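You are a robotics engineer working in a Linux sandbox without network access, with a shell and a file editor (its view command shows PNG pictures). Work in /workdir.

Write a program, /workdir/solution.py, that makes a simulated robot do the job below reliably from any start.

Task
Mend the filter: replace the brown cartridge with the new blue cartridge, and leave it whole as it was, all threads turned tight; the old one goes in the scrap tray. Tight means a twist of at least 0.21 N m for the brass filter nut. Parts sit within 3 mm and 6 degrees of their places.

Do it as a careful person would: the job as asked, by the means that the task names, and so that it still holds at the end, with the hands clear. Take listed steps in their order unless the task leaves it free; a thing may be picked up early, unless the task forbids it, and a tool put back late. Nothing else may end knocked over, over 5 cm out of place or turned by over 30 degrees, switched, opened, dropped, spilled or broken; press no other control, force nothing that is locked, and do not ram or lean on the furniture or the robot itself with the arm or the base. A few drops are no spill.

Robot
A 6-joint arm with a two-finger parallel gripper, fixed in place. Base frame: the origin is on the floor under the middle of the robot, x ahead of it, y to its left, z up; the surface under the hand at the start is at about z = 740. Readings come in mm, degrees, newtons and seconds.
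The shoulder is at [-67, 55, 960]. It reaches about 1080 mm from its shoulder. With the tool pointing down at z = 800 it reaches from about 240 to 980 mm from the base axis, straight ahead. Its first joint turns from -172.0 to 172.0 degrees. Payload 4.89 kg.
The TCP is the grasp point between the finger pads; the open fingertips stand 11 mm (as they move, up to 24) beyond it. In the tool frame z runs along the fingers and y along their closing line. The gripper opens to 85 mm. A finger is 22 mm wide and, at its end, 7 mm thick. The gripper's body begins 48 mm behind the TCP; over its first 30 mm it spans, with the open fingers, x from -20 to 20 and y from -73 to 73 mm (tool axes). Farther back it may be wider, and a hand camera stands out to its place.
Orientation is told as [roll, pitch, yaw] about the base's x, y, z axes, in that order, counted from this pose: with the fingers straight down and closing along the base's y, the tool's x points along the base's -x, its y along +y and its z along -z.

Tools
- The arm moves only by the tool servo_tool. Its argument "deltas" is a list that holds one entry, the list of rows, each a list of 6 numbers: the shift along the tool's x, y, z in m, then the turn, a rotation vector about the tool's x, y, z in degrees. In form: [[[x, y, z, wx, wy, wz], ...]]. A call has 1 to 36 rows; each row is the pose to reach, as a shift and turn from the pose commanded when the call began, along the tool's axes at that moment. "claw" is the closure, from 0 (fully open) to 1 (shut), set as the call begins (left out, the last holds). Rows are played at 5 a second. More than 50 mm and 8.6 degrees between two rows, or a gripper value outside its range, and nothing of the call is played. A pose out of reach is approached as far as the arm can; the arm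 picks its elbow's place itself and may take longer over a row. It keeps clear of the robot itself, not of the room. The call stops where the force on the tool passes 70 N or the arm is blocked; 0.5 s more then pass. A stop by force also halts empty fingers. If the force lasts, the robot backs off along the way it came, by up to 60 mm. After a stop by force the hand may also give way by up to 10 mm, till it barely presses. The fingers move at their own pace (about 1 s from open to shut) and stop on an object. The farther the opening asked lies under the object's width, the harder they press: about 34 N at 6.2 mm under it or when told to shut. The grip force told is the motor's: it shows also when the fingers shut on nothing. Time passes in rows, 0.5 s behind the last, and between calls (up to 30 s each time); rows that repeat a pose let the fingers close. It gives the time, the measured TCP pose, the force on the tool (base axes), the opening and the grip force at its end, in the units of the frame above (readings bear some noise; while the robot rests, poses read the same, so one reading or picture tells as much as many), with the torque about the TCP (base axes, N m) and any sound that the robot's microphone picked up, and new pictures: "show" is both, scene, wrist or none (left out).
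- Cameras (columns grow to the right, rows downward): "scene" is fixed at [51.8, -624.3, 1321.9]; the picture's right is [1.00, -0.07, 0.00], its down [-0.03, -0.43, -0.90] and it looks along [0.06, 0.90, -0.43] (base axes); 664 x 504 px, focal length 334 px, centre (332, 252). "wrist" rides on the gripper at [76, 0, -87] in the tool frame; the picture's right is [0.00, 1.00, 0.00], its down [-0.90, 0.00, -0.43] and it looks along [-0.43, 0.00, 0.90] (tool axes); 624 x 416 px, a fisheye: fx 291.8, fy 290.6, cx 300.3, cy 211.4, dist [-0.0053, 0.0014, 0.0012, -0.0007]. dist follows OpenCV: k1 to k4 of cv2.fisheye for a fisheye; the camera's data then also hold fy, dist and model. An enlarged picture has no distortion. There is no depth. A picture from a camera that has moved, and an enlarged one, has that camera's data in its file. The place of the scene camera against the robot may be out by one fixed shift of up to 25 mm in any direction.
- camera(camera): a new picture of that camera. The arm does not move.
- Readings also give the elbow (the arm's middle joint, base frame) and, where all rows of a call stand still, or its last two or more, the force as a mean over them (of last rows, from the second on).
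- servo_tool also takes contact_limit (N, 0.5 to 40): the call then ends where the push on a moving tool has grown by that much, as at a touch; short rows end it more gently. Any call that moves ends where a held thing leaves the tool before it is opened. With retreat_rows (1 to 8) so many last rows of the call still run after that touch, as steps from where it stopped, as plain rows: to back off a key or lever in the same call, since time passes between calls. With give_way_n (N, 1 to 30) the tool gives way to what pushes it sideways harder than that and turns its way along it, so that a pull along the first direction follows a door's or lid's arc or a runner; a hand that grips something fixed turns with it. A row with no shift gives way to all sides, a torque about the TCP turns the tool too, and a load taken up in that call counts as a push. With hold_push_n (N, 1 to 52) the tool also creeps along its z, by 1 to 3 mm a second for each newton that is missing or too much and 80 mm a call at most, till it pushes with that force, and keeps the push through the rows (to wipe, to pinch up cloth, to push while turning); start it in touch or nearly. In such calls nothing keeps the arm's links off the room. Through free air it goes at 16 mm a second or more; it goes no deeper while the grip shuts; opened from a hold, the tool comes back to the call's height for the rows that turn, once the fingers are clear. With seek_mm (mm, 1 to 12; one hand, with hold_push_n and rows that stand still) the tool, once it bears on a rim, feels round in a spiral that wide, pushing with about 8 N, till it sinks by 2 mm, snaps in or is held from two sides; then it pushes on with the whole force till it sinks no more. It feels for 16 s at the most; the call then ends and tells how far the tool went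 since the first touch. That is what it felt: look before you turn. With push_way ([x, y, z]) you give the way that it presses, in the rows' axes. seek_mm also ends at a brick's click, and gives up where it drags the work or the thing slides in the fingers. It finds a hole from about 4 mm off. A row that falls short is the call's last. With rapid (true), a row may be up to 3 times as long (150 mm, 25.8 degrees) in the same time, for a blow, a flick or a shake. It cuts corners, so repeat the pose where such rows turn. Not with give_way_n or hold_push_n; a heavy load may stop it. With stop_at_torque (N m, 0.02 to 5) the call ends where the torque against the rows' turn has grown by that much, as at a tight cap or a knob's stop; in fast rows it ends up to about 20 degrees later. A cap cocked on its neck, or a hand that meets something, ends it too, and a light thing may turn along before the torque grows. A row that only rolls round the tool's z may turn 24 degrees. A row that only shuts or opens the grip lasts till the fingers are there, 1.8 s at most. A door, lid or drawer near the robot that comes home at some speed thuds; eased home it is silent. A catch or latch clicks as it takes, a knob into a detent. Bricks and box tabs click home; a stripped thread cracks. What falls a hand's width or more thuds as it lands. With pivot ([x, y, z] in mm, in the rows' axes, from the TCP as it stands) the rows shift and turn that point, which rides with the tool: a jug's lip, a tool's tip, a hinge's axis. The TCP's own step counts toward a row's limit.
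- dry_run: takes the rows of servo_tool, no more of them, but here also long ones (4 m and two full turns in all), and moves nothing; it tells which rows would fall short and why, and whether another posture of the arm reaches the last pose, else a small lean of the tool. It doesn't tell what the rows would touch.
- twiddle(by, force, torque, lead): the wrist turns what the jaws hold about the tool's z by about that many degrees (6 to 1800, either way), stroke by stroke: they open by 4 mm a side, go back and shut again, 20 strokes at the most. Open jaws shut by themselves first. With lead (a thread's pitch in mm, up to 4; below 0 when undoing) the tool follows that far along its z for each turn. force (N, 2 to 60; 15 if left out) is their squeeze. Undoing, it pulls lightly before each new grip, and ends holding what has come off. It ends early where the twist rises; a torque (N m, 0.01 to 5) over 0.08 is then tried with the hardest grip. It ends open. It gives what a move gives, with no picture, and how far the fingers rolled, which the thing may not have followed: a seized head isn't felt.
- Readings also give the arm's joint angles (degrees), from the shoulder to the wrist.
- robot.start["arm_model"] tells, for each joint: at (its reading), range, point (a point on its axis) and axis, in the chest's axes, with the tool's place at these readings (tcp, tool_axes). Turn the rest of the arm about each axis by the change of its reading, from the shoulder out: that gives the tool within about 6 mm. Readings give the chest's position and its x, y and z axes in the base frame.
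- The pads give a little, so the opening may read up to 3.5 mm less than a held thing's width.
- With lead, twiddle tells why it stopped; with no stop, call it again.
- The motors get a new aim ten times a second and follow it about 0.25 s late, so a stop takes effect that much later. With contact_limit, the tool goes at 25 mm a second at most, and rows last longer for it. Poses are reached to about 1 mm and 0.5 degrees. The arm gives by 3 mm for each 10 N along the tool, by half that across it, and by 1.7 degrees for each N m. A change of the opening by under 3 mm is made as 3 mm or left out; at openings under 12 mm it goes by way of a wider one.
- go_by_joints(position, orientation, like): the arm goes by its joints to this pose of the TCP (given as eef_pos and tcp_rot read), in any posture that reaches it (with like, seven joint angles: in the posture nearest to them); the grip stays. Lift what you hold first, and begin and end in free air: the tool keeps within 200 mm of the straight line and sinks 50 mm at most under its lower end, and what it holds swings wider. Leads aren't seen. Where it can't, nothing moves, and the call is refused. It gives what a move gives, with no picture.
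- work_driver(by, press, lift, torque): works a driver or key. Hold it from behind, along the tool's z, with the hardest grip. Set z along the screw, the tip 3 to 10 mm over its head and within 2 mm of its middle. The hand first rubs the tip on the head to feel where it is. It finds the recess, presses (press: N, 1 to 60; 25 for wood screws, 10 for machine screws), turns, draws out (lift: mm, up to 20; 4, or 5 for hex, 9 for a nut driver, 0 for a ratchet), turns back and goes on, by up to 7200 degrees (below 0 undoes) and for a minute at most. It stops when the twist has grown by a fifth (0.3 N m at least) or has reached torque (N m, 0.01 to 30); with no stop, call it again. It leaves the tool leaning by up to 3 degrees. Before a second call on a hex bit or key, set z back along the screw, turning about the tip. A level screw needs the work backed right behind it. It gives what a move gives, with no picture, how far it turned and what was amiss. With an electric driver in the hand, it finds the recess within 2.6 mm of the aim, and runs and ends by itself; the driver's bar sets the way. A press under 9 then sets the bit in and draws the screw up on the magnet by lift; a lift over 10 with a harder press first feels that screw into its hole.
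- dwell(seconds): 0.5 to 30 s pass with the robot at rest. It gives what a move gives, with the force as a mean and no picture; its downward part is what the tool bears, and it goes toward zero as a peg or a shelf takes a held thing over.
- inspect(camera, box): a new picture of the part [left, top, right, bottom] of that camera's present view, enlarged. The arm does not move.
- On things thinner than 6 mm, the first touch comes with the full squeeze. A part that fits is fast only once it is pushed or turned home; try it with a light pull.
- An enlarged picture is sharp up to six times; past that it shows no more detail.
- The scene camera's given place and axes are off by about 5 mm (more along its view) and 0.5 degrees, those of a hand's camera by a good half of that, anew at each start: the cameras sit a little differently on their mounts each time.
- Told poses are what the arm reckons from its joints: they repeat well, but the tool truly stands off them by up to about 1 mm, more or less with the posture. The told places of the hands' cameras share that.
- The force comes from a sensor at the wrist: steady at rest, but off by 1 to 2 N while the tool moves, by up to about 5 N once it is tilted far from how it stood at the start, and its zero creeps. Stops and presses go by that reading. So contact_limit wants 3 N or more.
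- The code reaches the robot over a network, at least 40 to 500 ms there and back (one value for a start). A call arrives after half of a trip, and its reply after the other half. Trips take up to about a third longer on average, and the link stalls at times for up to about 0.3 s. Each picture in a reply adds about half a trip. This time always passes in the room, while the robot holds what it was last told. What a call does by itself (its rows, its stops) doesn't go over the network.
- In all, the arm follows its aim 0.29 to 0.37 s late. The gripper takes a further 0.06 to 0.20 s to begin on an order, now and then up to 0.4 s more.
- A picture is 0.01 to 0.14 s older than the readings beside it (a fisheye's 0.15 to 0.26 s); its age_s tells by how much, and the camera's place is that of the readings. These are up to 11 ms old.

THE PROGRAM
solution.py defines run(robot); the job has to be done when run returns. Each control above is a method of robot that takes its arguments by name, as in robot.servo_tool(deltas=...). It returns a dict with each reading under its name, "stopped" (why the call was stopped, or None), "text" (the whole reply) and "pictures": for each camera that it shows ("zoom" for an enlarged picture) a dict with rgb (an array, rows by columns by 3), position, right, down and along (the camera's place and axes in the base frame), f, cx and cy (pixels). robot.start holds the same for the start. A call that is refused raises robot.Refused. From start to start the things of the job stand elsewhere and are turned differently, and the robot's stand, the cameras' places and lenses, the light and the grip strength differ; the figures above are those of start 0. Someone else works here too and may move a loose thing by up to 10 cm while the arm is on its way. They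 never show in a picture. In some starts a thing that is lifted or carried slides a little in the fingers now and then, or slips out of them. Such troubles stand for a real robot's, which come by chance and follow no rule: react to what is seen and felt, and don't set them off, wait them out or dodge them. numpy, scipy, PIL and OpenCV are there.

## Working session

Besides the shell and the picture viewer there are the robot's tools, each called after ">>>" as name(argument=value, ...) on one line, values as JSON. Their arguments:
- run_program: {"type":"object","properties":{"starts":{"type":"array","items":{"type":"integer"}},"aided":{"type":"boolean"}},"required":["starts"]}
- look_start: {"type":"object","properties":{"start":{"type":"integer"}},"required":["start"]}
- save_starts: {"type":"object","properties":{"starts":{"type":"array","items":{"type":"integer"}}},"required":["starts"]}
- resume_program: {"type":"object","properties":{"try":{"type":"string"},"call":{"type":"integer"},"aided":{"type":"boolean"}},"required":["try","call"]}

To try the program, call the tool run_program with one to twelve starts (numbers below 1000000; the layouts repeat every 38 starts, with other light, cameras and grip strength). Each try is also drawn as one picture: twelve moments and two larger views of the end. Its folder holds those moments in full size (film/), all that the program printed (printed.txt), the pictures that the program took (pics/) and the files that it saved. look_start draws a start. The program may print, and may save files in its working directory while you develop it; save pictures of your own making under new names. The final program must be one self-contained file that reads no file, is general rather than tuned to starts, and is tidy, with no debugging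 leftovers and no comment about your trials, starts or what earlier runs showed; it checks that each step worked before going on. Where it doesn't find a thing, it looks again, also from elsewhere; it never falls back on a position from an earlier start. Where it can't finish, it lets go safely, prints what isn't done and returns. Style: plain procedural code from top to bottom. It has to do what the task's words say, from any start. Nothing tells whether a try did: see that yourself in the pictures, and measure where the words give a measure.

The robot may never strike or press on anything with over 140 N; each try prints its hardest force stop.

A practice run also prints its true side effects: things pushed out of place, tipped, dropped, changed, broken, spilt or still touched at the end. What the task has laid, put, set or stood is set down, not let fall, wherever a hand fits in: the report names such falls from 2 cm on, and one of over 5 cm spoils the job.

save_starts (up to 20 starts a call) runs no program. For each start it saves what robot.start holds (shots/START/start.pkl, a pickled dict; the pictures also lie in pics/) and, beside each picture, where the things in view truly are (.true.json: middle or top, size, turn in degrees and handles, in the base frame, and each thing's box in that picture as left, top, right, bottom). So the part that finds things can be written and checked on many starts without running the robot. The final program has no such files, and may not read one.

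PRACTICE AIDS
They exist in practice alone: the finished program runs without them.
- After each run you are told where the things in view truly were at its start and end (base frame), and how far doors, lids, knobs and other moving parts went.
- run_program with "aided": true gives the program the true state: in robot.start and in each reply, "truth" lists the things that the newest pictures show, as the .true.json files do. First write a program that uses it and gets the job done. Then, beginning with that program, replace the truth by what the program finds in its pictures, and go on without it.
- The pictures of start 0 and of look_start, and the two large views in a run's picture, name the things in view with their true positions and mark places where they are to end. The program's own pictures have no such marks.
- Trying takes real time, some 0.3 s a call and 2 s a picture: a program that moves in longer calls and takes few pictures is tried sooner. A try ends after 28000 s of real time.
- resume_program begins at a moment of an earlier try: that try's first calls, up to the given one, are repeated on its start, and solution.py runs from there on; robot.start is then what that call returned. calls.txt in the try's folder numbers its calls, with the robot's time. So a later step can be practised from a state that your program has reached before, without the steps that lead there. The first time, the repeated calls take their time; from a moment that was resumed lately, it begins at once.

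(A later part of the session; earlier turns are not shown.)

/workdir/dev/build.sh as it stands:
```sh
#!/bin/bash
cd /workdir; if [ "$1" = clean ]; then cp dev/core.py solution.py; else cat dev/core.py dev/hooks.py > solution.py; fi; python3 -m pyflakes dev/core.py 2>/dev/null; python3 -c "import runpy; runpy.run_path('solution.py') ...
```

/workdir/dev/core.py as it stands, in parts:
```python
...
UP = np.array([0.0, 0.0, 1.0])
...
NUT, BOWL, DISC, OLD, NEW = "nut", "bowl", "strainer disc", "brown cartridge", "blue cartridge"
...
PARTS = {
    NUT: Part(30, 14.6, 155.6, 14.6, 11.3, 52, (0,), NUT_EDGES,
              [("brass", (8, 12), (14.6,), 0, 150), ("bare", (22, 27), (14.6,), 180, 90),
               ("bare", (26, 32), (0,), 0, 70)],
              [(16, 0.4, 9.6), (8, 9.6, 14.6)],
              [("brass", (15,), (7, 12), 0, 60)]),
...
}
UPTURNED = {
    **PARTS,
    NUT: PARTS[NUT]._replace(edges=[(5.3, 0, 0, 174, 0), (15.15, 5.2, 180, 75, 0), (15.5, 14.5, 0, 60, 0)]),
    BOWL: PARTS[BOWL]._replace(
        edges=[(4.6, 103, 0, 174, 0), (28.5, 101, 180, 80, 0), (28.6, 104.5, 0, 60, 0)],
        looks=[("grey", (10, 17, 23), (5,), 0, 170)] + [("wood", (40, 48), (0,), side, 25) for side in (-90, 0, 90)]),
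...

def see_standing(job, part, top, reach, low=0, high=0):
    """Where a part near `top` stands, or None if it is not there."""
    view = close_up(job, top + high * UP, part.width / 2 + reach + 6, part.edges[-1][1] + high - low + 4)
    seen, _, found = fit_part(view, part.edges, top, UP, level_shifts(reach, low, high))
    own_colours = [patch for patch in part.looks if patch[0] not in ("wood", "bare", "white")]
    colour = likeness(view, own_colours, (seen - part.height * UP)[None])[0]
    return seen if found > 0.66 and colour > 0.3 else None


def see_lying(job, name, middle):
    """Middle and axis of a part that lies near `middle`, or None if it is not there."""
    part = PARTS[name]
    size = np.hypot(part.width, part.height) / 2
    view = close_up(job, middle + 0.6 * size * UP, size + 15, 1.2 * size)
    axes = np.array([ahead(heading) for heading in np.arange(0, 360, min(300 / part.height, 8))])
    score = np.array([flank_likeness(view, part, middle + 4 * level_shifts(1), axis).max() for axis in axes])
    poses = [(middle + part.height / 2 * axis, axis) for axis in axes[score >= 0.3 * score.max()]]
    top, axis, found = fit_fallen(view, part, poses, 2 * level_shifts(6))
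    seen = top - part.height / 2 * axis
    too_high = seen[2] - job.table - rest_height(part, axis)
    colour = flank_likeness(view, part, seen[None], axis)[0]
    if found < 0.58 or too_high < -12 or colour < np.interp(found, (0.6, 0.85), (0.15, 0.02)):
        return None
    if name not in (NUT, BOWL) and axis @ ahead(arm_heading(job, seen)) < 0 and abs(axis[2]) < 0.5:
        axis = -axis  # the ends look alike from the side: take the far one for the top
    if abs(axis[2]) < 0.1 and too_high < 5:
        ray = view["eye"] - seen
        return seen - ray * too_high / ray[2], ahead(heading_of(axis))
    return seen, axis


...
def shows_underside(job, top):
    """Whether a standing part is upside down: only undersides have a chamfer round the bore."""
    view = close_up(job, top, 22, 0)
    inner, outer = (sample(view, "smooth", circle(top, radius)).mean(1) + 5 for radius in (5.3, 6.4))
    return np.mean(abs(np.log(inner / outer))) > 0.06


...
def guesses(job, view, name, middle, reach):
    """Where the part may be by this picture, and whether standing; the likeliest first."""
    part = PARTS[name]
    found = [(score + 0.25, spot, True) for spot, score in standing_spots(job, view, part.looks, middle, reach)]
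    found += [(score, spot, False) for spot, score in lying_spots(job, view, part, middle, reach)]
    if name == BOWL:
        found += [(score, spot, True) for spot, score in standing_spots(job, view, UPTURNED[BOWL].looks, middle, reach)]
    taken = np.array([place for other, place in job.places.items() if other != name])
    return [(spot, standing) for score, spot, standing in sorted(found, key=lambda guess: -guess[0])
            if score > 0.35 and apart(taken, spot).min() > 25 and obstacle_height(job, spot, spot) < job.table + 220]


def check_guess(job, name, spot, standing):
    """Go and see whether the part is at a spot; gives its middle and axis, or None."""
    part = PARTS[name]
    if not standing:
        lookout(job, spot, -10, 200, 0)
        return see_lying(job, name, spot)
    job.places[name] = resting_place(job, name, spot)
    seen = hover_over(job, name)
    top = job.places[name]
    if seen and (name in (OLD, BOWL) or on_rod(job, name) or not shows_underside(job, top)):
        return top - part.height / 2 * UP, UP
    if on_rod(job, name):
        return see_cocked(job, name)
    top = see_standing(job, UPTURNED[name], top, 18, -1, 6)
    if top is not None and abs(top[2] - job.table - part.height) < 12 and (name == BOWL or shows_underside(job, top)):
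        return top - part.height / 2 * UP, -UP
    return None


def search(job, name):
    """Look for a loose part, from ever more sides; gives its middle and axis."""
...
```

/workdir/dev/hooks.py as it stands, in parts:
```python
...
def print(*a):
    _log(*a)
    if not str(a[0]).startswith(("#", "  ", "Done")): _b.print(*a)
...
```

```bash
cd /workdir && n=$(grep -n "nut slipped" runs/017_start40/log.txt | head -1 | cut -d: -f1); tail -n +$((n-1)) runs/017_start40/log.txt | grep -v " dry \|SPOT\|settle\|travel<" | cut -c1-175 | sed 's/fit_part<see_standing<//' | head -60
```

```text
#330 571.4 lift<bring<run p[459.1, 589.1, 852.8] r[0.1, 0.0, 44.8] F[-0.2, -0.2, -0.2] Tz0.02 g18.0/0.1 stopped in row 8: the held thing left the tool; the commanded pose is n
Trying again: the nut slipped out of the fingers.
#331 573.3 set_opening<back_off<bring p[459.1, 589.1, 853.1] r[0.1, 0.0, 44.8] F[-0.05, -0.12, -0.48] Tz0.0 g52.0/0.1
#333 576.6 back_off<bring<run p[458.9, 589.1, 940.2] r[0.1, 0.0, 44.8] F[0.3, -0.3, -0.5] Tz0.02 g52.0/0.0
#337 pic look<lookout<search
   LYING [([477.0, 559.0, 755.0], 1.0), ([585.0, 651.0, 755.0], 0.06), ([465.0, 543.0, 755.0], 0.0)]
   GUESS nut [479.46 561.48 740.1 ] True
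#342 588.3 hover_over<check_guess<check_guess p[479.6, 561.7, 811.1] r[0.0, 0.0, 42.4] F[0.1, -0.5, -0.1] Tz0.02 g52.0/0.2
#343 pic close_up<see_standing<hover_over
   FIT hover_over<check_guess top [482.16 562.02 748.69] d [ 2.71  0.54 -6.01] swing 0.00 found 0.77 cpu 0.0 true brass fil [481.0, 562.0, 747.0] tilt 18
#344 pic close_up<shows_underside<check_guess
   UNDER 0.344
#345 pic close_up<see_standing<check_guess
   FIT check_guess<check_guess top [481.79 561.69 754.41] d [-0.37 -0.34  5.72] swing 0.00 found 0.99 cpu 0.1 true brass fil [481.0, 562.0, 747.0] tilt 1
#346 pic close_up<shows_underside<check_guess
   UNDER 0.044
   GUESSED None true [481.0, 562.0, 747.0] 180 -140.0
   GUESS nut [477.46 559.48 755.1 ] False
#350 pic look<lookout<check_guess
#351 pic close_up<see_lying<check_guess
   FALLEN mid [480.74 568.18 744.17] axis [ 0.17 -0.99  0.03] found 0.63
   GUESSED (array([478.7 , 566.09, 755.34]), array([ 0.17, -0.99,  0.  ])) true [481.0, 562.0, 747.0] 180 -140.0
The nut has fallen over.
#354 600.7 take_fallen<locate<grasp p[479.1, 566.4, 836.3] r[0.1, 0.1, 99.9] F[-0.1, -0.4, -0.2] Tz0.03 g52.0/0.1
#355 602.1 set_opening<take_fallen<locate p[479.1, 566.4, 836.2] r[0.1, 0.1, 99.9] F[-0.3, -0.59, -0.12] Tz0.02 g52.0/0.0
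#357 608.4 take_fallen<locate<grasp p[478.5, 566.2, 765.8] r[-0.1, -0.1, 99.6] F[-0.4, -0.6, 0.6] Tz0.05 g52.0/0.0
#358 610.5 set_opening<close_on<take_fallen p[478.6, 566.2, 766.1] r[-0.1, -0.1, 99.6] F[0.18, -0.47, 0.27] Tz0.04 g31.6/41.3
#359 613.5 put_fallen<locate<grasp p[478.2, 566.3, 807.1] r[-0.1, -0.1, 99.6] F[0.0, -0.7, -1.0] Tz0.02 g31.6/40.5
#369 628.0 put_fallen<locate<grasp p[459.8, 589.7, 807.0] r[-0.1, 0.1, -75.1] F[0.1, -0.2, 0.2] Tz0.06 g31.6/40.4
#370 630.4 put_fallen<locate<grasp p[460.1, 589.8, 778.6] r[0.2, -0.3, -74.6] F[0.1, 0.0, -0.4] Tz0.04 g31.6/40.8
#371 633.3 feel_to<put_fallen<locate p[459.9, 589.8, 765.9] r[0.1, -0.3, -74.6] F[0.1, -0.2, 0.2] Tz0.03 g31.6/40.5 stopped in row 11: touch
#372 635.1 set_opening<release<put_fallen p[459.9, 589.8, 765.9] r[0.2, -0.3, -74.6] F[-0.14, -0.4, 0.23] Tz0.03 g51.7/0.1
#373 637.3 put_fallen<locate<grasp p[459.8, 589.5, 800.9] r[0.2, -0.3, -74.6] F[-0.1, -0.8, -0.5] Tz0.02 g51.7/0.0
#379 pic look<lookout<search
   LYING [([458.0, 588.0, 755.0], 0.99), ([586.0, 656.0, 755.0], 0.06), ([450.0, 572.0, 755.0], 0.0)]
   GUESS nut [456.  592.  740.1] True
#384 654.9 hover_over<check_guess<check_guess p[456.1, 592.1, 811.1] r[-0.1, 0.2, 45.2] F[-0.3, -0.7, 0.0] Tz0.06 g51.7/0.0
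#385 pic close_up<see_standing<hover_over
   FIT hover_over<check_guess top [459.29 595.02 748.98] d [ 3.29  3.02 -5.72] swing 0.00 found 0.77 cpu 0.0 true brass fil [459.0, 594.0, 747.0] tilt 18
#386 pic close_up<shows_underside<check_guess
   UNDER 0.373
#387 pic close_up<see_standing<check_guess
   FIT check_guess<check_guess top [459.   594.67 754.46] d [-0.29 -0.35  5.49] swing 0.00 found 1.00 cpu 0.1 true brass fil [459.0, 594.0, 747.0] tilt 1
#388 pic close_up<shows_underside<check_guess
   UNDER 0.056
   GUESSED None true [459.0, 594.0, 747.0] 180 45.0
   GUESS nut [458.  588.  755.1] False
#392 pic look<lookout<check_guess
#393 pic close_up<see_lying<check_guess
   FALLEN mid [463.73 602.77 733.68] axis [-0.31 -0.94  0.12] found 0.57
   GUESSED None true [459.0, 594.0, 747.0] 180 45.0
#397 pic look<lookout<search
   LYING [([452.0, 590.0, 755.0], 0.99), ([596.0, 650.0, 755.0], 0.05), ([664.0, 590.0, 755.0], 0.04)]
   GUESS nut [457.  590.  740.1] True
#402 674.4 hover_over<check_guess<check_guess p[457.3, 590.6, 811.2] r[-0.1, -0.2, 45.4] F[-0.7, -0.8, -0.2] Tz0.03 g51.7/0.0
#403 pic close_up<see_standing<hover_over
   FIT hover_over<check_guess top [459.33 594.72 748.57] d [ 2.33  4.72 -6.13] swing 0.00 found 0.75 cpu 0.0 true brass fil [459.0, 594.0, 747.0] tilt 18
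#404 pic close_up<shows_underside<check_guess
   UNDER 0.344
#405 pic close_up<see_standing<check_guess
```

```bash
cd /workdir && n=$(grep -n "nut has fallen" runs/017_start42/log.txt | head -1 | cut -d: -f1); sed -n "$((n-16)),$((n+22))p" runs/017_start42/log.txt | grep -v " dry \|settle\|travel<" | cut -c1-175 | sed 's/fit_part<see_standing<//'
```

```text
#264 421.9 feel_to<thread_on<bring p[899.4, -184.4, 872.4] r[0.1, -14.6, -21.3] F[-0.4, -0.5, 1.1] Tz0.03 g57.7/40.0 stopped in row 22: touch
#265 423.9 set_opening<release<thread_on p[899.4, -184.4, 872.4] r[0.1, -14.6, -21.3] F[-0.44, -0.49, 0.76] Tz0.03 g85.3/0.1
#266 425.8 thread_on<bring<run p[900.0, -184.8, 917.2] r[0.1, -14.6, -21.3] F[-0.7, 0.0, 0.4] Tz0.0 g85.3/0.0
#267 pic close_up<see_standing<thread_on
   FIT thread_on<bring top [ 899.79 -184.43  881.51] d [-0.01  0.41  0.31] swing 0.00 found 0.98 cpu 0.0 true clear fil [901.0, -185.0, 828.0] tilt 0 yaw
Done: refit the bowl.
#272 pic look<lookout<search
   LYING [([739.0, -264.0, 755.0], 0.89), ([851.0, -184.0, 755.0], 0.05), ([735.0, -280.0, 755.0], 0.0)]
   GUESS nut [ 739.08 -263.73  755.2 ] False
#276 pic look<lookout<check_guess
#277 pic close_up<see_lying<check_guess
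   FALLEN mid [ 737.08 -278.57  747.88] axis [0.83 0.55 0.02] found 0.64
   GUESSED (array([ 735.66, -277.18,  755.31]), array([0.83, 0.55, 0.  ])) true [746.0, -270.0, 747.0] 0 121.0
The nut has fallen over.
#280 437.6 take_fallen<locate<grasp p[735.6, -276.9, 836.1] r[0.2, -0.2, 33.9] F[-1.0, -0.4, 0.4] Tz0.01 g85.3/0.0
#281 439.4 set_opening<take_fallen<locate p[735.6, -276.9, 836.2] r[0.2, -0.2, 33.9] F[-0.77, -0.17, 0.33] Tz0.01 g52.5/0.0
#283 445.2 take_fallen<locate<grasp p[735.6, -277.2, 766.2] r[-0.1, 0.3, 33.3] F[-0.4, 0.0, 0.3] Tz-0.03 g52.5/0.1
#284 447.2 set_opening<close_on<take_fallen p[735.5, -277.1, 766.2] r[-0.5, 0.0, 33.3] F[-0.71, -0.06, 0.39] Tz0.0 g18.3/0.1
Trying again: the fingers missed the nut.
#285 448.7 set_opening<back_off<bring p[735.4, -277.2, 766.2] r[-0.5, 0.0, 33.8] F[-0.7, -0.03, 0.49] Tz0.0 g52.5/0.1
#287 453.4 back_off<bring<run p[736.5, -277.6, 940.4] r[-0.5, 0.0, 33.8] F[-0.5, -0.1, -0.6] Tz-0.02 g52.5/0.0
#291 pic look<lookout<search
   LYING [([750.0, -255.0, 755.0], 0.88), ([846.0, -191.0, 755.0], 0.06), ([846.0, -403.0, 755.0], 0.02)]
   GUESS nut [ 749.66 -255.18  755.2 ] False
#295 pic look<lookout<check_guess
#296 pic close_up<see_lying<check_guess
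   FALLEN mid [ 744.41 -268.46  746.86] axis [ 0.99 -0.01  0.11] found 0.55
   GUESSED None true [755.0, -264.0, 747.0] 0 117.0
   GUESS nut [ 752.66 -260.18  740.2 ] True
#300 466.2 hover_over<check_guess<check_guess p[752.4, -260.1, 811.3] r[-0.1, -0.1, -30.9] F[-0.5, 0.1, 0.3] Tz0.01 g52.5/0.2
#301 pic close_up<see_standing<hover_over
   FIT hover_over<check_guess top [ 754.87 -263.89  755.43] d [ 2.21 -3.71  0.63] swing 0.00 found 0.98 cpu 0.0 true brass fil [755.0, -264.0, 747.0] til
```

```bash
cd /workdir && python3 - <<'E'
import re,glob,numpy as np,collections
T=collections.defaultdict(list)
for f in glob.glob('runs/01[4-7]_*/log.txt'):
    L=open(f).read().split('\n'); name=None; und=None
    for i,l in enumerate(L):
        m=re.match(r'\s+GUESS (\D+?) \[',l)
        if m: name=m[1]; und=[]
        m=re.match(r'\s+UNDER (\S+)',l)
        if m: und.append(float(m[1]))
        m=re.match(r'\s+GUESSED .*true \[(.*?)\] (\d+)',l)
        if m and und and int(m[2])>170: T['under',name].append(und[0])
        m=re.match(r'\s+FALLEN mid \[(.*?)\].*found (\S+)',l)
        if m:
            g=re.search(r'true \[(.*?)\] (\d+)',L[i+1])
            if not g: continue
            err=np.linalg.norm(np.array(m[1].split(),float)-np.array(g[1].split(','),float))
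            T[name,'true' if err<8 and 60<int(g[2])<120 else 'false'].append(float(m[2]))
for k,v in sorted(T.items()): print(k,sorted(v)[:14] if k[1]=='true' or k[0]=='under' else sorted(v)[::-1][:14])
E
```

```text
('blue cartridge', 'true') [0.91, 0.92, 0.93, 0.93, 0.93, 0.94, 0.94, 0.97, 0.97, 0.97, 0.97, 0.98, 0.98, 0.98]
('bowl', 'false') [0.0]
('bowl', 'true') [0.79, 0.84, 0.85, 0.85, 0.85, 0.85, 0.88, 0.88, 0.88, 0.89, 0.89, 0.9, 0.9, 0.91]
('brown cartridge', 'false') [0.33, 0.29, 0.28, 0.24, 0.23, 0.21, 0.2, 0.19, 0.18, 0.14, 0.13]
('brown cartridge', 'true') [0.9, 0.91, 0.92, 0.93, 0.93, 0.93, 0.93, 0.95, 0.97, 0.97]
('nut', 'false') [0.65, 0.64, 0.63, 0.59, 0.57, 0.55, 0.53, 0.5, 0.45, 0.41, 0.39, 0.32, 0.24, 0.21]
('nut', 'true') [0.67, 0.7, 0.74, 0.74, 0.75, 0.76, 0.76, 0.76, 0.77, 0.8, 0.82, 0.88, 0.92, 0.92]
('strainer disc', 'false') [0.42, 0.21, 0.12, 0.0]
('strainer disc', 'true') [0.96, 0.98, 0.98, 1.0]
('under', 'blue cartridge') [0.485]
('under', 'nut') [0.203, 0.3, 0.323, 0.325, 0.332, 0.344, 0.344, 0.35, 0.373, 0.377]
('under', 'strainer disc') [0.179, 0.278]
```

```bash
cd /workdir && python3 - <<'E'
p='dev/core.py'; s=open(p).read()
def rep(a,b,n=1):
    global s
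    assert s.count(a)==n,(a,s.count(a))
    s=s.replace(a,b)
rep('''    top = see_standing(job, UPTURNED[name], top, 18, -1, 6)
    if top is not None and abs(top[2] - job.table - part.height) < 12 and (name == BOWL or shows_underside(job, top)):
        return top - part.height / 2 * UP, -UP
    return None
''','''    if name in UPTURNED:
        top = see_standing(job, UPTURNED[name], top, 18, -1, 6, enough=0.85 if name == NUT else 0.66)
        seen = top is not None and abs(top[2] - job.table - part.height) < 12
    return (top - part.height / 2 * UP, -UP) if seen else None
''')
rep('''UPTURNED = {
    **PARTS,
''','''UPTURNED = {
''')
rep('def see_standing(job, part, top, reach, low=0, high=0):','def see_standing(job, part, top, reach, low=0, high=0, enough=0.66):')
rep('found > 0.66 and colour','found > enough and colour')
rep('found = [(score + 0.25, spot, True)','found = [(3.5 * score, spot, True)')
rep('if found < 0.58 or too_high','if found < 0.62 or too_high')
open(p,'w').write(s)
E
dev/build.sh
```

```text
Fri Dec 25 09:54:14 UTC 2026
```

>>> run_program(starts=[40,49,50,51,52,53,54,55,56,57,58,59], aided=true)

```text
start 40: the program ran to its end; ended at 703 s after 372 calls; force stops 0; side effects: none; picture: runs/018_start40/film.png
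truly, at the start (base frame, mm): blue cartridge middle [694.0, 412.0, 777.0], turned -142.0 degrees; strainer disc middle [626.0, 626.0, 867.0], turned -45.0 degrees; clear filter bowl middle [626.0, 626.0, 828.0], turned -45.0 degrees; brass filter nut middle [626.0, 626.0, 888.0], turned -45.0 degrees; brown cartridge middle [626.0, 626.0, 822.0], turned -45.0 degrees; scrap top [873.0, 378.0, 744.0], turned -45.0 degrees
truly, at the end (base frame, mm): blue cartridge middle [626.0, 625.0, 822.0], turned -126.0 degrees; clear filter bowl middle [626.0, 626.0, 828.0], turned -49.0 degrees; brass filter nut middle [626.0, 626.0, 888.0], turned -163.0 degrees; brown cartridge middle [876.0, 377.0, 781.0], turned -64.0 degrees; scrap top [873.0, 378.0, 744.0], turned -45.0 degrees; leaflet middle [655.0, 936.0, 873.0], turned -53.0 degrees; scrap tray middle [873.0, 378.0, 752.0], turned -45.0 degrees
Trying again: the bowl slipped out of the fingers.
The nut is down and took 0.40 N m.
The filter is mended.

start 49: the program ran to its end; ended at 915 s after 644 calls; force stops 0; side effects: none; picture: runs/018_start49/film.png
truly, at the start (base frame, mm): blue cartridge middle [197.0, 811.0, 777.0], turned -34.0 degrees; strainer disc middle [0.0, 835.0, 867.0], turned 0.0 degrees; clear filter bowl middle [0.0, 835.0, 828.0], turned 0.0 degrees; brass filter nut middle [0.0, 835.0, 888.0], turned 0.0 degrees; brown cartridge middle [0.0, 835.0, 822.0], turned 0.0 degrees; scrap top [350.0, 835.0, 744.0], turned 0.0 degrees
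truly, at the end (base frame, mm): blue cartridge middle [1.0, 834.0, 822.0], turned -20.0 degrees; clear filter bowl middle [0.0, 836.0, 828.0], turned 123.0 degrees; brass filter nut middle [0.0, 835.0, 888.0], turned -132.0 degrees; brown cartridge middle [351.0, 835.0, 781.0], turned -16.0 degrees; scrap top [350.0, 835.0, 744.0], turned 0.0 degrees; leaflet middle [-47.0, 1045.0, 873.0], turned -9.0 degrees; scrap tray middle [350.0, 835.0, 752.0], turned 0.0 degrees
Trying again: the nut slipped out of the fingers.
The nut has fallen over.
Trying again: the nut slipped out of the fingers.
The nut has fallen over.
The nut has fallen over.
Trying again: the bowl slipped out of the fingers.
The bowl has fallen over.
The bowl has fallen over.
The nut is down and took 0.36 N m.
The filter is mended.

start 50: the program ran to its end; ended at 541 s after 337 calls; force stops 0; side effects: none; picture: runs/018_start50/film.png
truly, at the start (base frame, mm): blue cartridge middle [581.0, 462.0, 777.0], turned 167.0 degrees; strainer disc middle [555.0, 626.0, 867.0], turned -45.0 degrees; clear filter bowl middle [555.0, 626.0, 828.0], turned -45.0 degrees; brass filter nut middle [555.0, 626.0, 888.0], turned -45.0 degrees; brown cartridge middle [555.0, 626.0, 822.0], turned -45.0 degrees; scrap top [803.0, 378.0, 744.0], turned -45.0 degrees
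truly, at the end (base frame, mm): blue cartridge middle [555.0, 626.0, 822.0], turned 177.0 degrees; strainer disc middle [555.0, 625.0, 867.0], turned -24.0 degrees; clear filter bowl middle [555.0, 626.0, 828.0], turned -42.0 degrees; brass filter nut middle [555.0, 626.0, 888.0], turned -164.0 degrees; brown cartridge middle [803.0, 377.0, 781.0], turned -69.0 degrees; scrap top [803.0, 378.0, 744.0], turned -45.0 degrees; leaflet middle [652.0, 827.0, 873.0], turned -51.0 degrees; scrap tray middle [803.0, 378.0, 752.0], turned -45.0 degrees
The nut is down and took 0.37 N m.
The filter is mended.

start 51: the program ran to its end; ended at 729 s after 496 calls; force stops 0; side effects: none; picture: runs/018_start51/film.png
truly, at the start (base frame, mm): blue cartridge middle [559.0, 407.0, 777.0], turned 11.0 degrees; strainer disc middle [555.0, 626.0, 867.0], turned -45.0 degrees; clear filter bowl middle [555.0, 626.0, 828.0], turned -45.0 degrees; brass filter nut middle [555.0, 626.0, 888.0], turned -45.0 degrees; brown cartridge middle [555.0, 626.0, 822.0], turned -45.0 degrees; scrap top [803.0, 378.0, 744.0], turned -45.0 degrees
truly, at the end (base frame, mm): blue cartridge middle [555.0, 626.0, 822.0], turned 57.0 degrees; strainer disc middle [555.0, 626.0, 867.0], turned -64.0 degrees; clear filter bowl middle [556.0, 625.0, 828.0], turned -49.0 degrees; brass filter nut middle [555.0, 626.0, 888.0], turned -159.0 degrees; brown cartridge middle [802.0, 378.0, 781.0], turned -63.0 degrees; scrap top [803.0, 378.0, 744.0], turned -45.0 degrees; leaflet middle [713.0, 769.0, 873.0], turned -44.0 degrees; scrap tray middle [803.0, 378.0, 752.0], turned -45.0 degrees
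Trying again: the blue cartridge slipped out of the fingers.
The blue cartridge has fallen over.
Trying again: the blue cartridge slipped out of the fingers.
The blue cartridge has fallen over.
The blue cartridge has fallen over.
The nut is down and took 0.37 N m.
The filter is mended.

start 52: the program ran to its end; ended at 655 s after 384 calls; force stops 0; side effects: none; picture: runs/018_start52/film.png
truly, at the start (base frame, mm): blue cartridge middle [404.0, 583.0, 777.0], turned 153.0 degrees; clear filter bowl middle [555.0, 696.0, 828.0], turned -45.0 degrees; brown cartridge middle [555.0, 696.0, 822.0], turned -45.0 degrees; scrap top [803.0, 449.0, 744.0], turned -45.0 degrees
truly, at the end (base frame, mm): blue cartridge middle [555.0, 696.0, 822.0], turned 106.0 degrees; clear filter bowl middle [555.0, 696.0, 828.0], turned -58.0 degrees; brass filter nut middle [555.0, 696.0, 888.0], turned -144.0 degrees; brown cartridge middle [803.0, 448.0, 781.0], turned -68.0 degrees; scrap top [803.0, 449.0, 744.0], turned -45.0 degrees; leaflet middle [689.0, 864.0, 873.0], turned -45.0 degrees; scrap tray middle [803.0, 449.0, 752.0], turned -45.0 degrees
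The nut is down and took 0.31 N m.
The filter is mended.

start 53: the program ran to its end; ended at 659 s after 377 calls; force stops 0; side effects: none; picture: runs/018_start53/film.png
truly, at the start (base frame, mm): blue cartridge middle [671.0, 566.0, 777.0], turned 3.0 degrees; strainer disc middle [555.0, 696.0, 867.0], turned -45.0 degrees; clear filter bowl middle [555.0, 696.0, 828.0], turned -45.0 degrees; brass filter nut middle [555.0, 696.0, 888.0], turned -45.0 degrees; brown cartridge middle [555.0, 696.0, 822.0], turned -45.0 degrees; scrap top [803.0, 449.0, 744.0], turned -45.0 degrees
truly, at the end (base frame, mm): blue cartridge middle [555.0, 696.0, 822.0], turned 0.0 degrees; clear filter bowl middle [555.0, 697.0, 828.0], turned -37.0 degrees; brass filter nut middle [555.0, 696.0, 888.0], turned -165.0 degrees; brown cartridge middle [803.0, 448.0, 781.0], turned -74.0 degrees; scrap top [803.0, 449.0, 744.0], turned -45.0 degrees; leaflet middle [656.0, 853.0, 873.0], turned -42.0 degrees; scrap tray middle [803.0, 449.0, 752.0], turned -45.0 degrees
Trying again: the strainer disc slipped out of the fingers.
The nut is down and took 0.38 N m.
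The filter is mended.

start 54: the program ran to its end; ended at 577 s after 351 calls; force stops 0; side effects: none; picture: runs/018_start54/film.png
truly, at the start (base frame, mm): blue cartridge middle [152.0, 834.0, 777.0], turned 59.0 degrees; strainer disc middle [0.0, 785.0, 867.0], turned 0.0 degrees; clear filter bowl middle [0.0, 785.0, 828.0], turned 0.0 degrees; brass filter nut middle [0.0, 785.0, 888.0], turned 0.0 degrees; brown cartridge middle [0.0, 785.0, 822.0], turned 0.0 degrees; scrap top [199.0, 649.0, 744.0], turned 135.0 degrees
truly, at the end (base frame, mm): blue cartridge middle [1.0, 785.0, 822.0], turned 69.0 degrees; clear filter bowl middle [-1.0, 785.0, 828.0], turned -36.0 degrees; brass filter nut middle [0.0, 785.0, 888.0], turned -148.0 degrees; brown cartridge middle [198.0, 651.0, 781.0], turned -19.0 degrees; scrap top [199.0, 649.0, 744.0], turned 135.0 degrees; leaflet middle [-160.0, 1039.0, 873.0], turned -15.0 degrees; scrap tray middle [199.0, 649.0, 752.0], turned 135.0 degrees
The nut is down and took 0.43 N m.
The filter is mended.

start 55: the program ran to its end; ended at 741 s after 464 calls; force stops 0; side effects: none; picture: runs/018_start55/film.png
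truly, at the start (base frame, mm): blue cartridge middle [693.0, -53.0, 777.0], turned -89.0 degrees; strainer disc middle [785.0, 50.0, 867.0], turned -90.0 degrees; clear filter bowl middle [785.0, 50.0, 828.0], turned -90.0 degrees; brass filter nut middle [785.0, 50.0, 888.0], turned -90.0 degrees; brown cartridge middle [785.0, 50.0, 822.0], turned -90.0 degrees; scrap top [785.0, -300.0, 744.0], turned -90.0 degrees
truly, at the end (base frame, mm): blue cartridge middle [785.0, 50.0, 822.0], turned -80.0 degrees; strainer disc middle [785.0, 51.0, 867.0], turned -71.0 degrees; clear filter bowl middle [784.0, 50.0, 828.0], turned -113.0 degrees; brass filter nut middle [785.0, 50.0, 888.0], turned -37.0 degrees; brown cartridge middle [786.0, -300.0, 781.0], turned -115.0 degrees; scrap top [785.0, -300.0, 744.0], turned -90.0 degrees; leaflet middle [1008.0, 23.0, 873.0], turned -94.0 degrees; scrap tray middle [785.0, -300.0, 752.0], turned -90.0 degrees
Trying again: the nut slipped out of the fingers.
The nut has fallen over.
The nut has fallen over.
The nut is down and took 0.31 N m.
The filter is mended.

start 56: the program ran to its end; ended at 701 s after 364 calls; force stops 0; side effects: none; picture: runs/018_start56/film.png
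truly, at the start (base frame, mm): blue cartridge middle [600.0, 412.0, 777.0], turned 75.0 degrees; strainer disc middle [555.0, 555.0, 867.0], turned -45.0 degrees; clear filter bowl middle [555.0, 555.0, 828.0], turned -45.0 degrees; brass filter nut middle [555.0, 555.0, 888.0], turned -45.0 degrees; brown cartridge middle [555.0, 555.0, 822.0], turned -45.0 degrees; scrap top [803.0, 308.0, 744.0], turned -45.0 degrees
truly, at the end (base frame, mm): blue cartridge middle [554.0, 555.0, 822.0], turned 86.0 degrees; strainer disc middle [555.0, 555.0, 867.0], turned -25.0 degrees; clear filter bowl middle [555.0, 555.0, 828.0], turned -58.0 degrees; brass filter nut middle [555.0, 555.0, 888.0], turned -156.0 degrees; brown cartridge middle [803.0, 308.0, 781.0], turned -69.0 degrees; scrap top [803.0, 308.0, 744.0], turned -45.0 degrees; leaflet middle [712.0, 724.0, 873.0], turned -24.0 degrees; scrap tray middle [803.0, 308.0, 752.0], turned -45.0 degrees
The nut is down and took 0.33 N m.
The filter is mended.

start 57: the program ran to its end; ended at 536 s after 343 calls; force stops 0; side effects: none; picture: runs/018_start57/film.png
truly, at the start (base frame, mm): blue cartridge middle [589.0, 346.0, 777.0], turned 28.0 degrees; strainer disc middle [484.0, 626.0, 867.0], turned -45.0 degrees; clear filter bowl middle [484.0, 626.0, 828.0], turned -45.0 degrees; brass filter nut middle [484.0, 626.0, 888.0], turned -45.0 degrees; brown cartridge middle [484.0, 626.0, 822.0], turned -45.0 degrees; scrap top [732.0, 378.0, 744.0], turned -45.0 degrees
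truly, at the end (base frame, mm): blue cartridge middle [485.0, 625.0, 822.0], turned 53.0 degrees; clear filter bowl middle [485.0, 626.0, 828.0], turned -36.0 degrees; brass filter nut middle [484.0, 626.0, 888.0], turned -158.0 degrees; brown cartridge middle [733.0, 378.0, 781.0], turned -71.0 degrees; scrap top [732.0, 378.0, 744.0], turned -45.0 degrees; leaflet middle [576.0, 820.0, 873.0], turned -40.0 degrees; scrap tray middle [732.0, 378.0, 752.0], turned -45.0 degrees
The nut is down and took 0.31 N m.
The filter is mended.

start 58: the program ran to its end; ended at 731 s after 373 calls; force stops 0; side effects: none; picture: runs/018_start58/film.png
truly, at the start (base frame, mm): blue cartridge middle [656.0, -52.0, 777.0], turned 132.0 degrees; strainer disc middle [735.0, 150.0, 867.0], turned -90.0 degrees; clear filter bowl middle [735.0, 150.0, 828.0], turned -90.0 degrees; brass filter nut middle [735.0, 150.0, 888.0], turned -90.0 degrees; brown cartridge middle [735.0, 150.0, 822.0], turned -90.0 degrees; scrap top [735.0, -200.0, 744.0], turned -90.0 degrees
truly, at the end (base frame, mm): blue cartridge middle [734.0, 151.0, 822.0], turned 155.0 degrees; strainer disc middle [735.0, 151.0, 867.0], turned -71.0 degrees; clear filter bowl middle [735.0, 151.0, 828.0], turned -107.0 degrees; brass filter nut middle [735.0, 150.0, 888.0], turned 162.0 degrees; brown cartridge middle [737.0, -201.0, 781.0], turned -119.0 degrees; scrap top [735.0, -200.0, 744.0], turned -90.0 degrees; leaflet middle [996.0, 319.0, 873.0], turned -70.0 degrees; scrap tray middle [735.0, -200.0, 752.0], turned -90.0 degrees
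The nut is down and took 0.33 N m.
The filter is mended.

start 59: the program ran to its end; ended at 580 s after 346 calls; force stops 0; side effects: none; picture: runs/018_start59/film.png
truly, at the start (base frame, mm): blue cartridge middle [433.0, 369.0, 777.0], turned 32.0 degrees; strainer disc middle [484.0, 626.0, 867.0], turned -45.0 degrees; clear filter bowl middle [484.0, 626.0, 828.0], turned -45.0 degrees; brass filter nut middle [484.0, 626.0, 888.0], turned -45.0 degrees; brown cartridge middle [484.0, 626.0, 822.0], turned -45.0 degrees; scrap top [655.0, 438.0, 744.0], turned 5.0 degrees
truly, at the end (base frame, mm): blue cartridge middle [485.0, 625.0, 822.0], turned 47.0 degrees; strainer disc middle [485.0, 626.0, 867.0], turned -66.0 degrees; clear filter bowl middle [484.0, 625.0, 828.0], turned -50.0 degrees; brass filter nut middle [484.0, 626.0, 888.0], turned -161.0 degrees; brown cartridge middle [656.0, 438.0, 781.0], turned -65.0 degrees; scrap top [655.0, 438.0, 744.0], turned 5.0 degrees; scrap tray middle [655.0, 438.0, 752.0], turned 5.0 degrees; leaflet middle [572.0, 963.0, 873.0], turned -53.0 degrees
The nut is down and took 0.32 N m.
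The filter is mended.
```

```bash
cd /workdir && ls && wc -l dev/core.py && sed -n 1,330p dev/core.py
```

```text
dev
falls
pics
runs
shots
solution.py
start0
1325 dev/core.py
"""Replace the cartridge of a water filter.

The filter is a stack on a fixed rod: cartridge, strainer disc, bowl, nut. The stack is taken
off and parked on the table, the old cartridge goes into the scrap tray, and the stack is built
up again on the new one. Lengths are in mm, angles in degrees, places in the base frame; a
part's place is the middle of its top face.
"""
from collections import namedtuple
from functools import partial
from itertools import product
from types import SimpleNamespace

import cv2
import numpy as np
from scipy.optimize import least_squares
from scipy.spatial.transform import Rotation

UP = np.array([0.0, 0.0, 1.0])
FINGERS_DOWN = np.diag([-1.0, 1.0, -1.0])
TABLE_Z = 740.0          # about; felt exactly before the work begins
REACH = 1050.0           # from the arm's first joint, with the hand leaning out
FULL_OPENING = 85.0
TIP_LENGTH = 23.1        # fingertips beyond the TCP, 40 mm open
TRAVEL_HEIGHT = 200.0    # TCP over the table: the empty hand clears everything
HOVER = 45.0             # TCP over its grasp while a part is looked at
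ROD_HEIGHT = 158.0
LOOSE_NUT_HEIGHT = 163.0  # top of the nut where it rests on the start of the thread
PITCH = 1.25
STROKE = 320.0
TIGHT = 0.21             # N m, as asked
TORQUE_AIM = 0.31        # N m, leaves room for the sensor's noise
TIPPING_LEAN = -60       # a fallen part is taken at this lean and put down at 90 more

# An edge is an arc round a part's axis: radius, depth under the top, middle and half span of
# the arc (0 faces the camera), rounding of the corner.
# A look is a patch of one colour: colour, radii, heights over the table, middle, half span.
NUT_EDGES = [(4.3, 0, 0, 174, 0), (15.15, 0.2, 180, 75, 0), (15.85, 9.1, 0, 60, 0)]
CAP_EDGES = [(27.45, 1.6, 180, 95, 1.5), (28.05, 4.3, 0, 65, 1)]
DISC_EDGES = [(4.6, 0, 0, 174, 0), (21, 1, 180, 95, 1), (22.05, 0.45, 0, 70, 0), (21.05, 15.3, 0, 70, 1)]
CARTRIDGE_EDGES = [(4.6, 0, 0, 174, 0), (19.95, 1.25, 180, 95, 1), (21, 9, 0, 60, 0),
                   (19.9, 66.75, 0, 60, 0), (20.1, 74, 0, 60, 1)]
FILTER_LOOKS = [("brass", (7, 11), (155,), 0, 150), ("brown", (20,), (62, 75, 88), 0, 25),
                ("grey", (34,), (8, 18, 28), 0, 60), ("grey", (39,), (4,), 0, 90),
                ("wood", (125, 150), (0,), 0, 100)]
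TRAY_LOOKS = [("red", (25, 40, 52), (4,), 0, 170), ("wood", (115, 130), (0,), 0, 170)]

# seat: height of the top when mounted; bore: depth under the top at which the rod enters;
# grasp: TCP over the top; leans: forward tilts of the hand that may be used to gain reach;
# body: cylinders as (radius, from depth, to depth); flank: the looks of a fallen part.
Part = namedtuple("Part", "width height seat bore grasp opening leans edges looks body flank")
NUT, BOWL, DISC, OLD, NEW = "nut", "bowl", "strainer disc", "brown cartridge", "blue cartridge"
CARTRIDGE_BODY = [(21, 0.5, 9), (20, 9, 66), (21, 66, 74.5)]
CARTRIDGE_CAPS = [("white", (21,), (4.5,), 0, 45), ("white", (21,), (70.5,), 0, 45)]
PARTS = {
    NUT: Part(30, 14.6, 155.6, 14.6, 11.3, 52, (0,), NUT_EDGES,
              [("brass", (8, 12), (14.6,), 0, 150), ("bare", (22, 27), (14.6,), 180, 90),
               ("bare", (26, 32), (0,), 0, 70)],
              [(16, 0.4, 9.6), (8, 9.6, 14.6)],
              [("brass", (15,), (7, 12), 0, 60)]),
    BOWL: Part(58, 105, 141, 5, -9, 85, (15, 25), [(4.6, 0, 0, 174, 0)] + CAP_EDGES,
               [("grey", (10, 17, 24), (105,), 0, 150), ("wood", (36, 43), (105,), 180, 100),
                ("wood", (36, 43), (105,), 0, 80)],
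               [(29, 0.5, 5), (28.6, 5, 105)],
               [("smoky", (28,), (6, 25, 45, 65), 0, 50), ("grey", (8, 20), (101,), 0, 150)]),
    DISC: Part(44, 16, 135, 16, 8.5, 66, (0,), DISC_EDGES,
               [("brass", (11, 15, 19.5), (16,), 0, 150), ("bare", (29, 34), (16,), 180, 90),
                ("bare", (32, 38), (0,), 0, 70)],
               [(22, 0.3, 15.7)],
               [("brass", (22,), (3, 8, 13), 0, 60)]),
    OLD: Part(42, 75, 119, 75, -1, 66, (15, 25), CARTRIDGE_EDGES,
              [("white", (9, 15), (75,), 0, 150), ("brown", (20,), (20, 35, 50), 0, 35),
               ("bare", (40, 50), (0,), 0, 70)],
              CARTRIDGE_BODY, [("brown", (20,), (18, 37, 57), 0, 45)] + CARTRIDGE_CAPS),
    NEW: Part(42, 75, 119, 75, -1, 66, (15, 25), CARTRIDGE_EDGES,
              [("blue", (20,), (20, 35, 50), 0, 35), ("white", (9, 15), (75,), 0, 150),
               ("bare", (40, 50), (0,), 0, 70)],
              CARTRIDGE_BODY, [("blue", (20,), (18, 37, 57), 0, 45)] + CARTRIDGE_CAPS),
}
UPTURNED = {
    NUT: PARTS[NUT]._replace(edges=[(5.3, 0, 0, 174, 0), (15.15, 5.2, 180, 75, 0), (15.5, 14.5, 0, 60, 0)]),
    BOWL: PARTS[BOWL]._replace(
        edges=[(4.6, 103, 0, 174, 0), (28.5, 101, 180, 80, 0), (28.6, 104.5, 0, 60, 0)],
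        looks=[("grey", (10, 17, 23), (5,), 0, 170)] + [("wood", (40, 48), (0,), side, 25) for side in (-90, 0, 90)]),
}


class Mishap(Exception):
    """A step went wrong in a way that may be mended by trying it again."""


class Stuck(Exception):
    """The job cannot be finished."""


# ---------------------------------------------------------------- geometry

def unit(v):
    return v / np.linalg.norm(v, axis=-1, keepdims=True)


def turn(degrees):
    return Rotation.from_rotvec(degrees, degrees=True).as_matrix()


def ramp(x, zero, one):
    return np.clip((x - zero) / (one - zero), 0, 1)


def apart(a, b):
    """Level distance."""
    return np.linalg.norm((a - b)[..., :2], axis=-1)


def at_height(place, z):
    return np.array([place[0], place[1], z])


def ahead(heading):
    return turn(heading * UP)[:, 0]


def wrapped(angle):
    return (angle + 180) % 360 - 180


def heading_of(direction):
    return np.degrees(np.arctan2(direction[1], direction[0]))


def hand_heading(axes):
    return heading_of(axes[:, 1]) - 90


def hand_axes(heading, lean):
    """Tool axes with the fingers leaning toward the heading and the camera behind them."""
    return turn(heading * UP) @ turn([0, -lean, 0]) @ FINGERS_DOWN


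def arm_heading(job, place):
    """Direction of the arm's plane when the hand is over a place."""
    out = max(apart(place, job.first_joint), 2 * job.arm_offset)
    return heading_of(place - job.first_joint) - np.degrees(np.arcsin(job.arm_offset / out))


def circle(middle, radius):
    return middle + radius * np.array([ahead(heading) for heading in range(0, 360, 10)])


def table_grid(job, middle, reach, step):
    x, y = np.meshgrid(*[np.arange(-reach, reach + 0.1, step)] * 2)
    return np.stack([middle[0] + x, middle[1] + y, np.full(x.shape, job.table)], -1)


# ---------------------------------------------------------------- pictures

def camera_pose(picture, mount):
    """Place and axes (as rows) of a camera that sits off its told pose by `mount`."""
    axes = Rotation.from_matrix([picture["right"], picture["down"], picture["along"]]).as_matrix()
    return np.array(picture["position"]) + mount[:3] @ axes, turn(mount[3:]).T @ axes


def colour_maps(rgb):
    """How much each pixel looks like each material, from 0 to 1."""
    log = np.log(cv2.GaussianBlur(rgb.astype(np.float32), (0, 0), 0.7) + 4)
    red, yellow, light = log[..., 0] - log[..., 1], log[..., 1] - log[..., 2], np.exp(log.max(2))
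    warm = red + yellow
    lit = ramp(light, 30, 45)
    neutral = ramp(abs(warm - 0.05), 0.45, 0.3)
    maps = {
        "wood": ramp(warm, 0.38, 0.5) * ramp(red, 0.1, 0.17) * ramp(red, 0.62, 0.5) * ramp(yellow, 0.9, 0.72) * lit,
        "brass": ramp(yellow, 0.7, 0.95) * ramp(red, 0.75, 0.6) * lit,
        "brown": ramp(warm, 0.45, 0.7) * ramp(red, 0.2, 0.35) * lit,
        "red": ramp(red, 0.55, 0.75) * ramp(yellow, 0.65, 0.5) * lit,
        "blue": ramp(warm, -0.2, -0.45) * ramp(yellow, -0.1, -0.25) * lit,
        "grey": neutral * ramp(light, 150, 115) * lit,
        "white": neutral * ramp(light, 90, 125),
    }
    paler = np.percentile(np.append(warm[maps["wood"] > 0.5], 0.7), 55) - warm
    maps["smoky"] = ramp(paler, 0.07, 0.15) * ramp(paler, 0.45, 0.35) * lit
    maps["bare"] = np.clip(maps["wood"] - maps["smoky"] + maps["red"], 0.35, 1)
    return maps


def make_view(picture, mount=np.zeros(6)):
    eye, axes = camera_pose(picture, mount)
    smooth = cv2.GaussianBlur(picture["rgb"].astype(np.float32), (0, 0), 1.0)
    return {**picture, **colour_maps(picture["rgb"]), "eye": eye, "axes": axes, "smooth": smooth}


def project(view, points):
    q = (points - view["eye"]) @ view["axes"].T
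    if view.get("model") == "fisheye":
        off = np.maximum(np.hypot(q[..., 0], q[..., 1]), 1e-9)
        angle = np.arctan2(off, q[..., 2])
        scale = angle * np.polyval([*view["dist"][::-1], 1.0], angle ** 2) / off
    else:
        scale = 1 / np.maximum(q[..., 2], 1e-3)
    return np.stack([view["cx"] + view["f"] * q[..., 0] * scale,
                     view["cy"] + view.get("fy", view["f"]) * q[..., 1] * scale], -1)


def sample(view, layer, points):
    """Values of one of the view's layers where the points appear; 0 outside the picture."""
    image = view[layer]
    pixels = np.clip(project(view, points) - 0.5, -10, 5000).astype(np.float32).reshape(-1, 2)
    padded = np.pad(pixels, ((0, -len(pixels) % 1000), (0, 0))).reshape(-1, 1000, 2)
    values = cv2.remap(image, padded, None, cv2.INTER_LINEAR).reshape(-1, *image.shape[2:])
    return values[:len(pixels)].reshape(points.shape[:-1] + image.shape[2:])


def facing(view, points, axis):
    """Two directions square to an axis: toward the camera, and sideways."""
    toward = view["eye"] - points
    toward = unit(toward - axis * (toward @ axis)[..., None] + 1e-6)
    return toward, np.cross(axis, toward)


def likeness(view, looks, feet, axis=UP):
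    """How well a thing with its foot at each of these places would match the picture's colours."""
    toward, side = facing(view, feet, axis)
    score = np.ones(len(feet))
    for colour, radii, heights, middle, half in looks:
        left = np.flatnonzero(score > 0.005)
        if len(left) == 0:
            break
        angles = np.radians(middle + half * np.linspace(-1, 1, 7))
        r, h, a = (g.reshape(1, -1, 1) for g in np.meshgrid(radii, heights, angles))
        points = feet[left, None] + r * (np.cos(a) * toward[left, None] + np.sin(a) * side[left, None]) + h * axis
        score[left] *= sample(view, colour, points).mean(1)
    return score


def peaks(spots, score, spacing):
    """The three best spots that lie apart, each with its score."""
    found = []
    for _ in range(3):
        best = np.argmax(score)
        found.append((spots[best], score[best]))
        score = np.where(apart(spots, spots[best]) < spacing, 0, score)
    return found


def standing_spots(job, view, looks, middle, reach):
    """The spots on the table where a standing thing would match best."""
    grid = table_grid(job, middle, reach, 3 if reach < 400 else 5)
    score = likeness(view, looks, grid.reshape(-1, 3)).reshape(grid.shape[:2]) * (apart(grid, job.first_joint) < REACH)
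    return peaks(grid.reshape(-1, 3), cv2.GaussianBlur(score, (0, 0), 0.8).ravel(), 45)


def best_spot(job, view, looks, middle, reach):
    return standing_spots(job, view, looks, middle, reach)[0]


def rest_height(part, axis):
    """Height of a part's middle over its lowest point."""
    return abs(axis[2]) * part.height / 2 + np.hypot(axis[0], axis[1]) * part.width / 2


def flank_likeness(view, part, middles, axis):
    """How well a part lying along `axis` with its middle at each place would match."""
    sides = [("bare", (part.width / 2 + 8,), np.linspace(0, part.height, 4), side, 8) for side in (90, -90)]
    return likeness(view, part.flank + sides, middles - part.height / 2 * axis, axis)


def lying_spots(job, view, part, middle, reach):
    """The places where the middle of a lying part would match best."""
    grid = table_grid(job, middle, reach, 4).reshape(-1, 3) + part.width / 2 * UP
    colour = part.flank[0][0]
    grid = grid[apart(grid, job.first_joint) < REACH]
    grid = grid[sample(view, colour, grid + 4 * UP) + sample(view, colour, grid + 14 * UP) > 0.4]
    if len(grid) == 0:
        return []
    score = np.max([flank_likeness(view, part, grid, ahead(heading)) for heading in range(0, 360, 12)], axis=0)
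    return peaks(grid, score, (part.width + part.height) / 2)


def outline(view, edges, top, axis):
    """Points on a standing part's edges, with the directions across and along the edges."""
    toward, side = facing(view, top, axis)
    arcs = []
    for radius, depth, middle, half, rounding in edges:
        angle = np.radians(middle + half * np.linspace(-1, 1, 28))[:, None]
        out = np.cos(angle) * toward + np.sin(angle) * side
        point = top - depth * axis + radius * out
        along = np.cross(axis, out)
        across = unit(np.cross(along, point - view["eye"]))
        across *= np.sign(np.sum(across * out, 1))[:, None]
        arcs.append((point + rounding * across, across, along))
    return [np.vstack(column) for column in zip(*arcs)]


def body_outline(view, body, top, axis):
    """As outline, for a part in any attitude: the rims and flanks of its cylinders."""
    toward, side = facing(view, top, axis)
    angle = np.radians(np.arange(7.5, 360, 15))[:, None]
    rim = np.cos(angle) * toward + np.sin(angle) * side
    points, along = [], []
    for radius, upper, lower in body:
        for depth in (upper, lower):
            points.append(top - depth * axis + radius * rim)
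            along.append(np.cross(axis, rim))
        graze = min(radius / ((view["eye"] - top) @ toward), 1)
        depths = np.arange(upper + 1.5, lower, 2 + (lower - upper) / 25)[:, None]
        for sign in (1, -1):
            points.append(top - depths * axis + radius * (graze * toward + sign * np.sqrt(1 - graze ** 2) * side))
            along.append(axis + 0 * depths)
    points, along = np.vstack(points), np.vstack(along)
    rays = points[:, None] + unit(view["eye"] - points)[:, None] * np.array([1.5, 3, 6, 12, 24])[:, None] - top
    depth, off = -rays @ axis, np.linalg.norm(np.cross(rays, axis), axis=2)
    hidden = np.any([(off < radius - 0.3) & (depth > upper) & (depth < lower) for radius, upper, lower in body], (0, 2))
    points, along = points[~hidden], along[~hidden]
    return points, unit(np.cross(along, points - view["eye"])), along


def edge_offsets(view, points, across, along, reach):
    """For each point: how far across the strongest colour step lies, and whether it is clear."""
    steps = np.arange(-reach - 0.15, reach + 0.16, 0.05)
    lines = points[:, None] + steps[:, None] * across[:, None]
    colour = sum(sample(view, "smooth", lines + s * along[:, None]) for s in (-0.3, 0, 0.3)) / 3
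    change = np.linalg.norm(colour[:, 6:] - colour[:, :-6], axis=2) / (colour.mean((1, 2))[:, None] + 20)
    steps = steps[3:-3]
    best = np.argmax(change * np.exp(-(steps / reach) ** 2), 1)
    return steps[best], change[np.arange(len(best)), best] > 0.04


def best_overlay(view, trace, poses, shifts, slack):
    """Of these poses (top, axis), each shifted in all these ways, the one whose outline by
    `trace` runs along the strongest colour steps."""
    trials = []
    for top, axis in poses:
```

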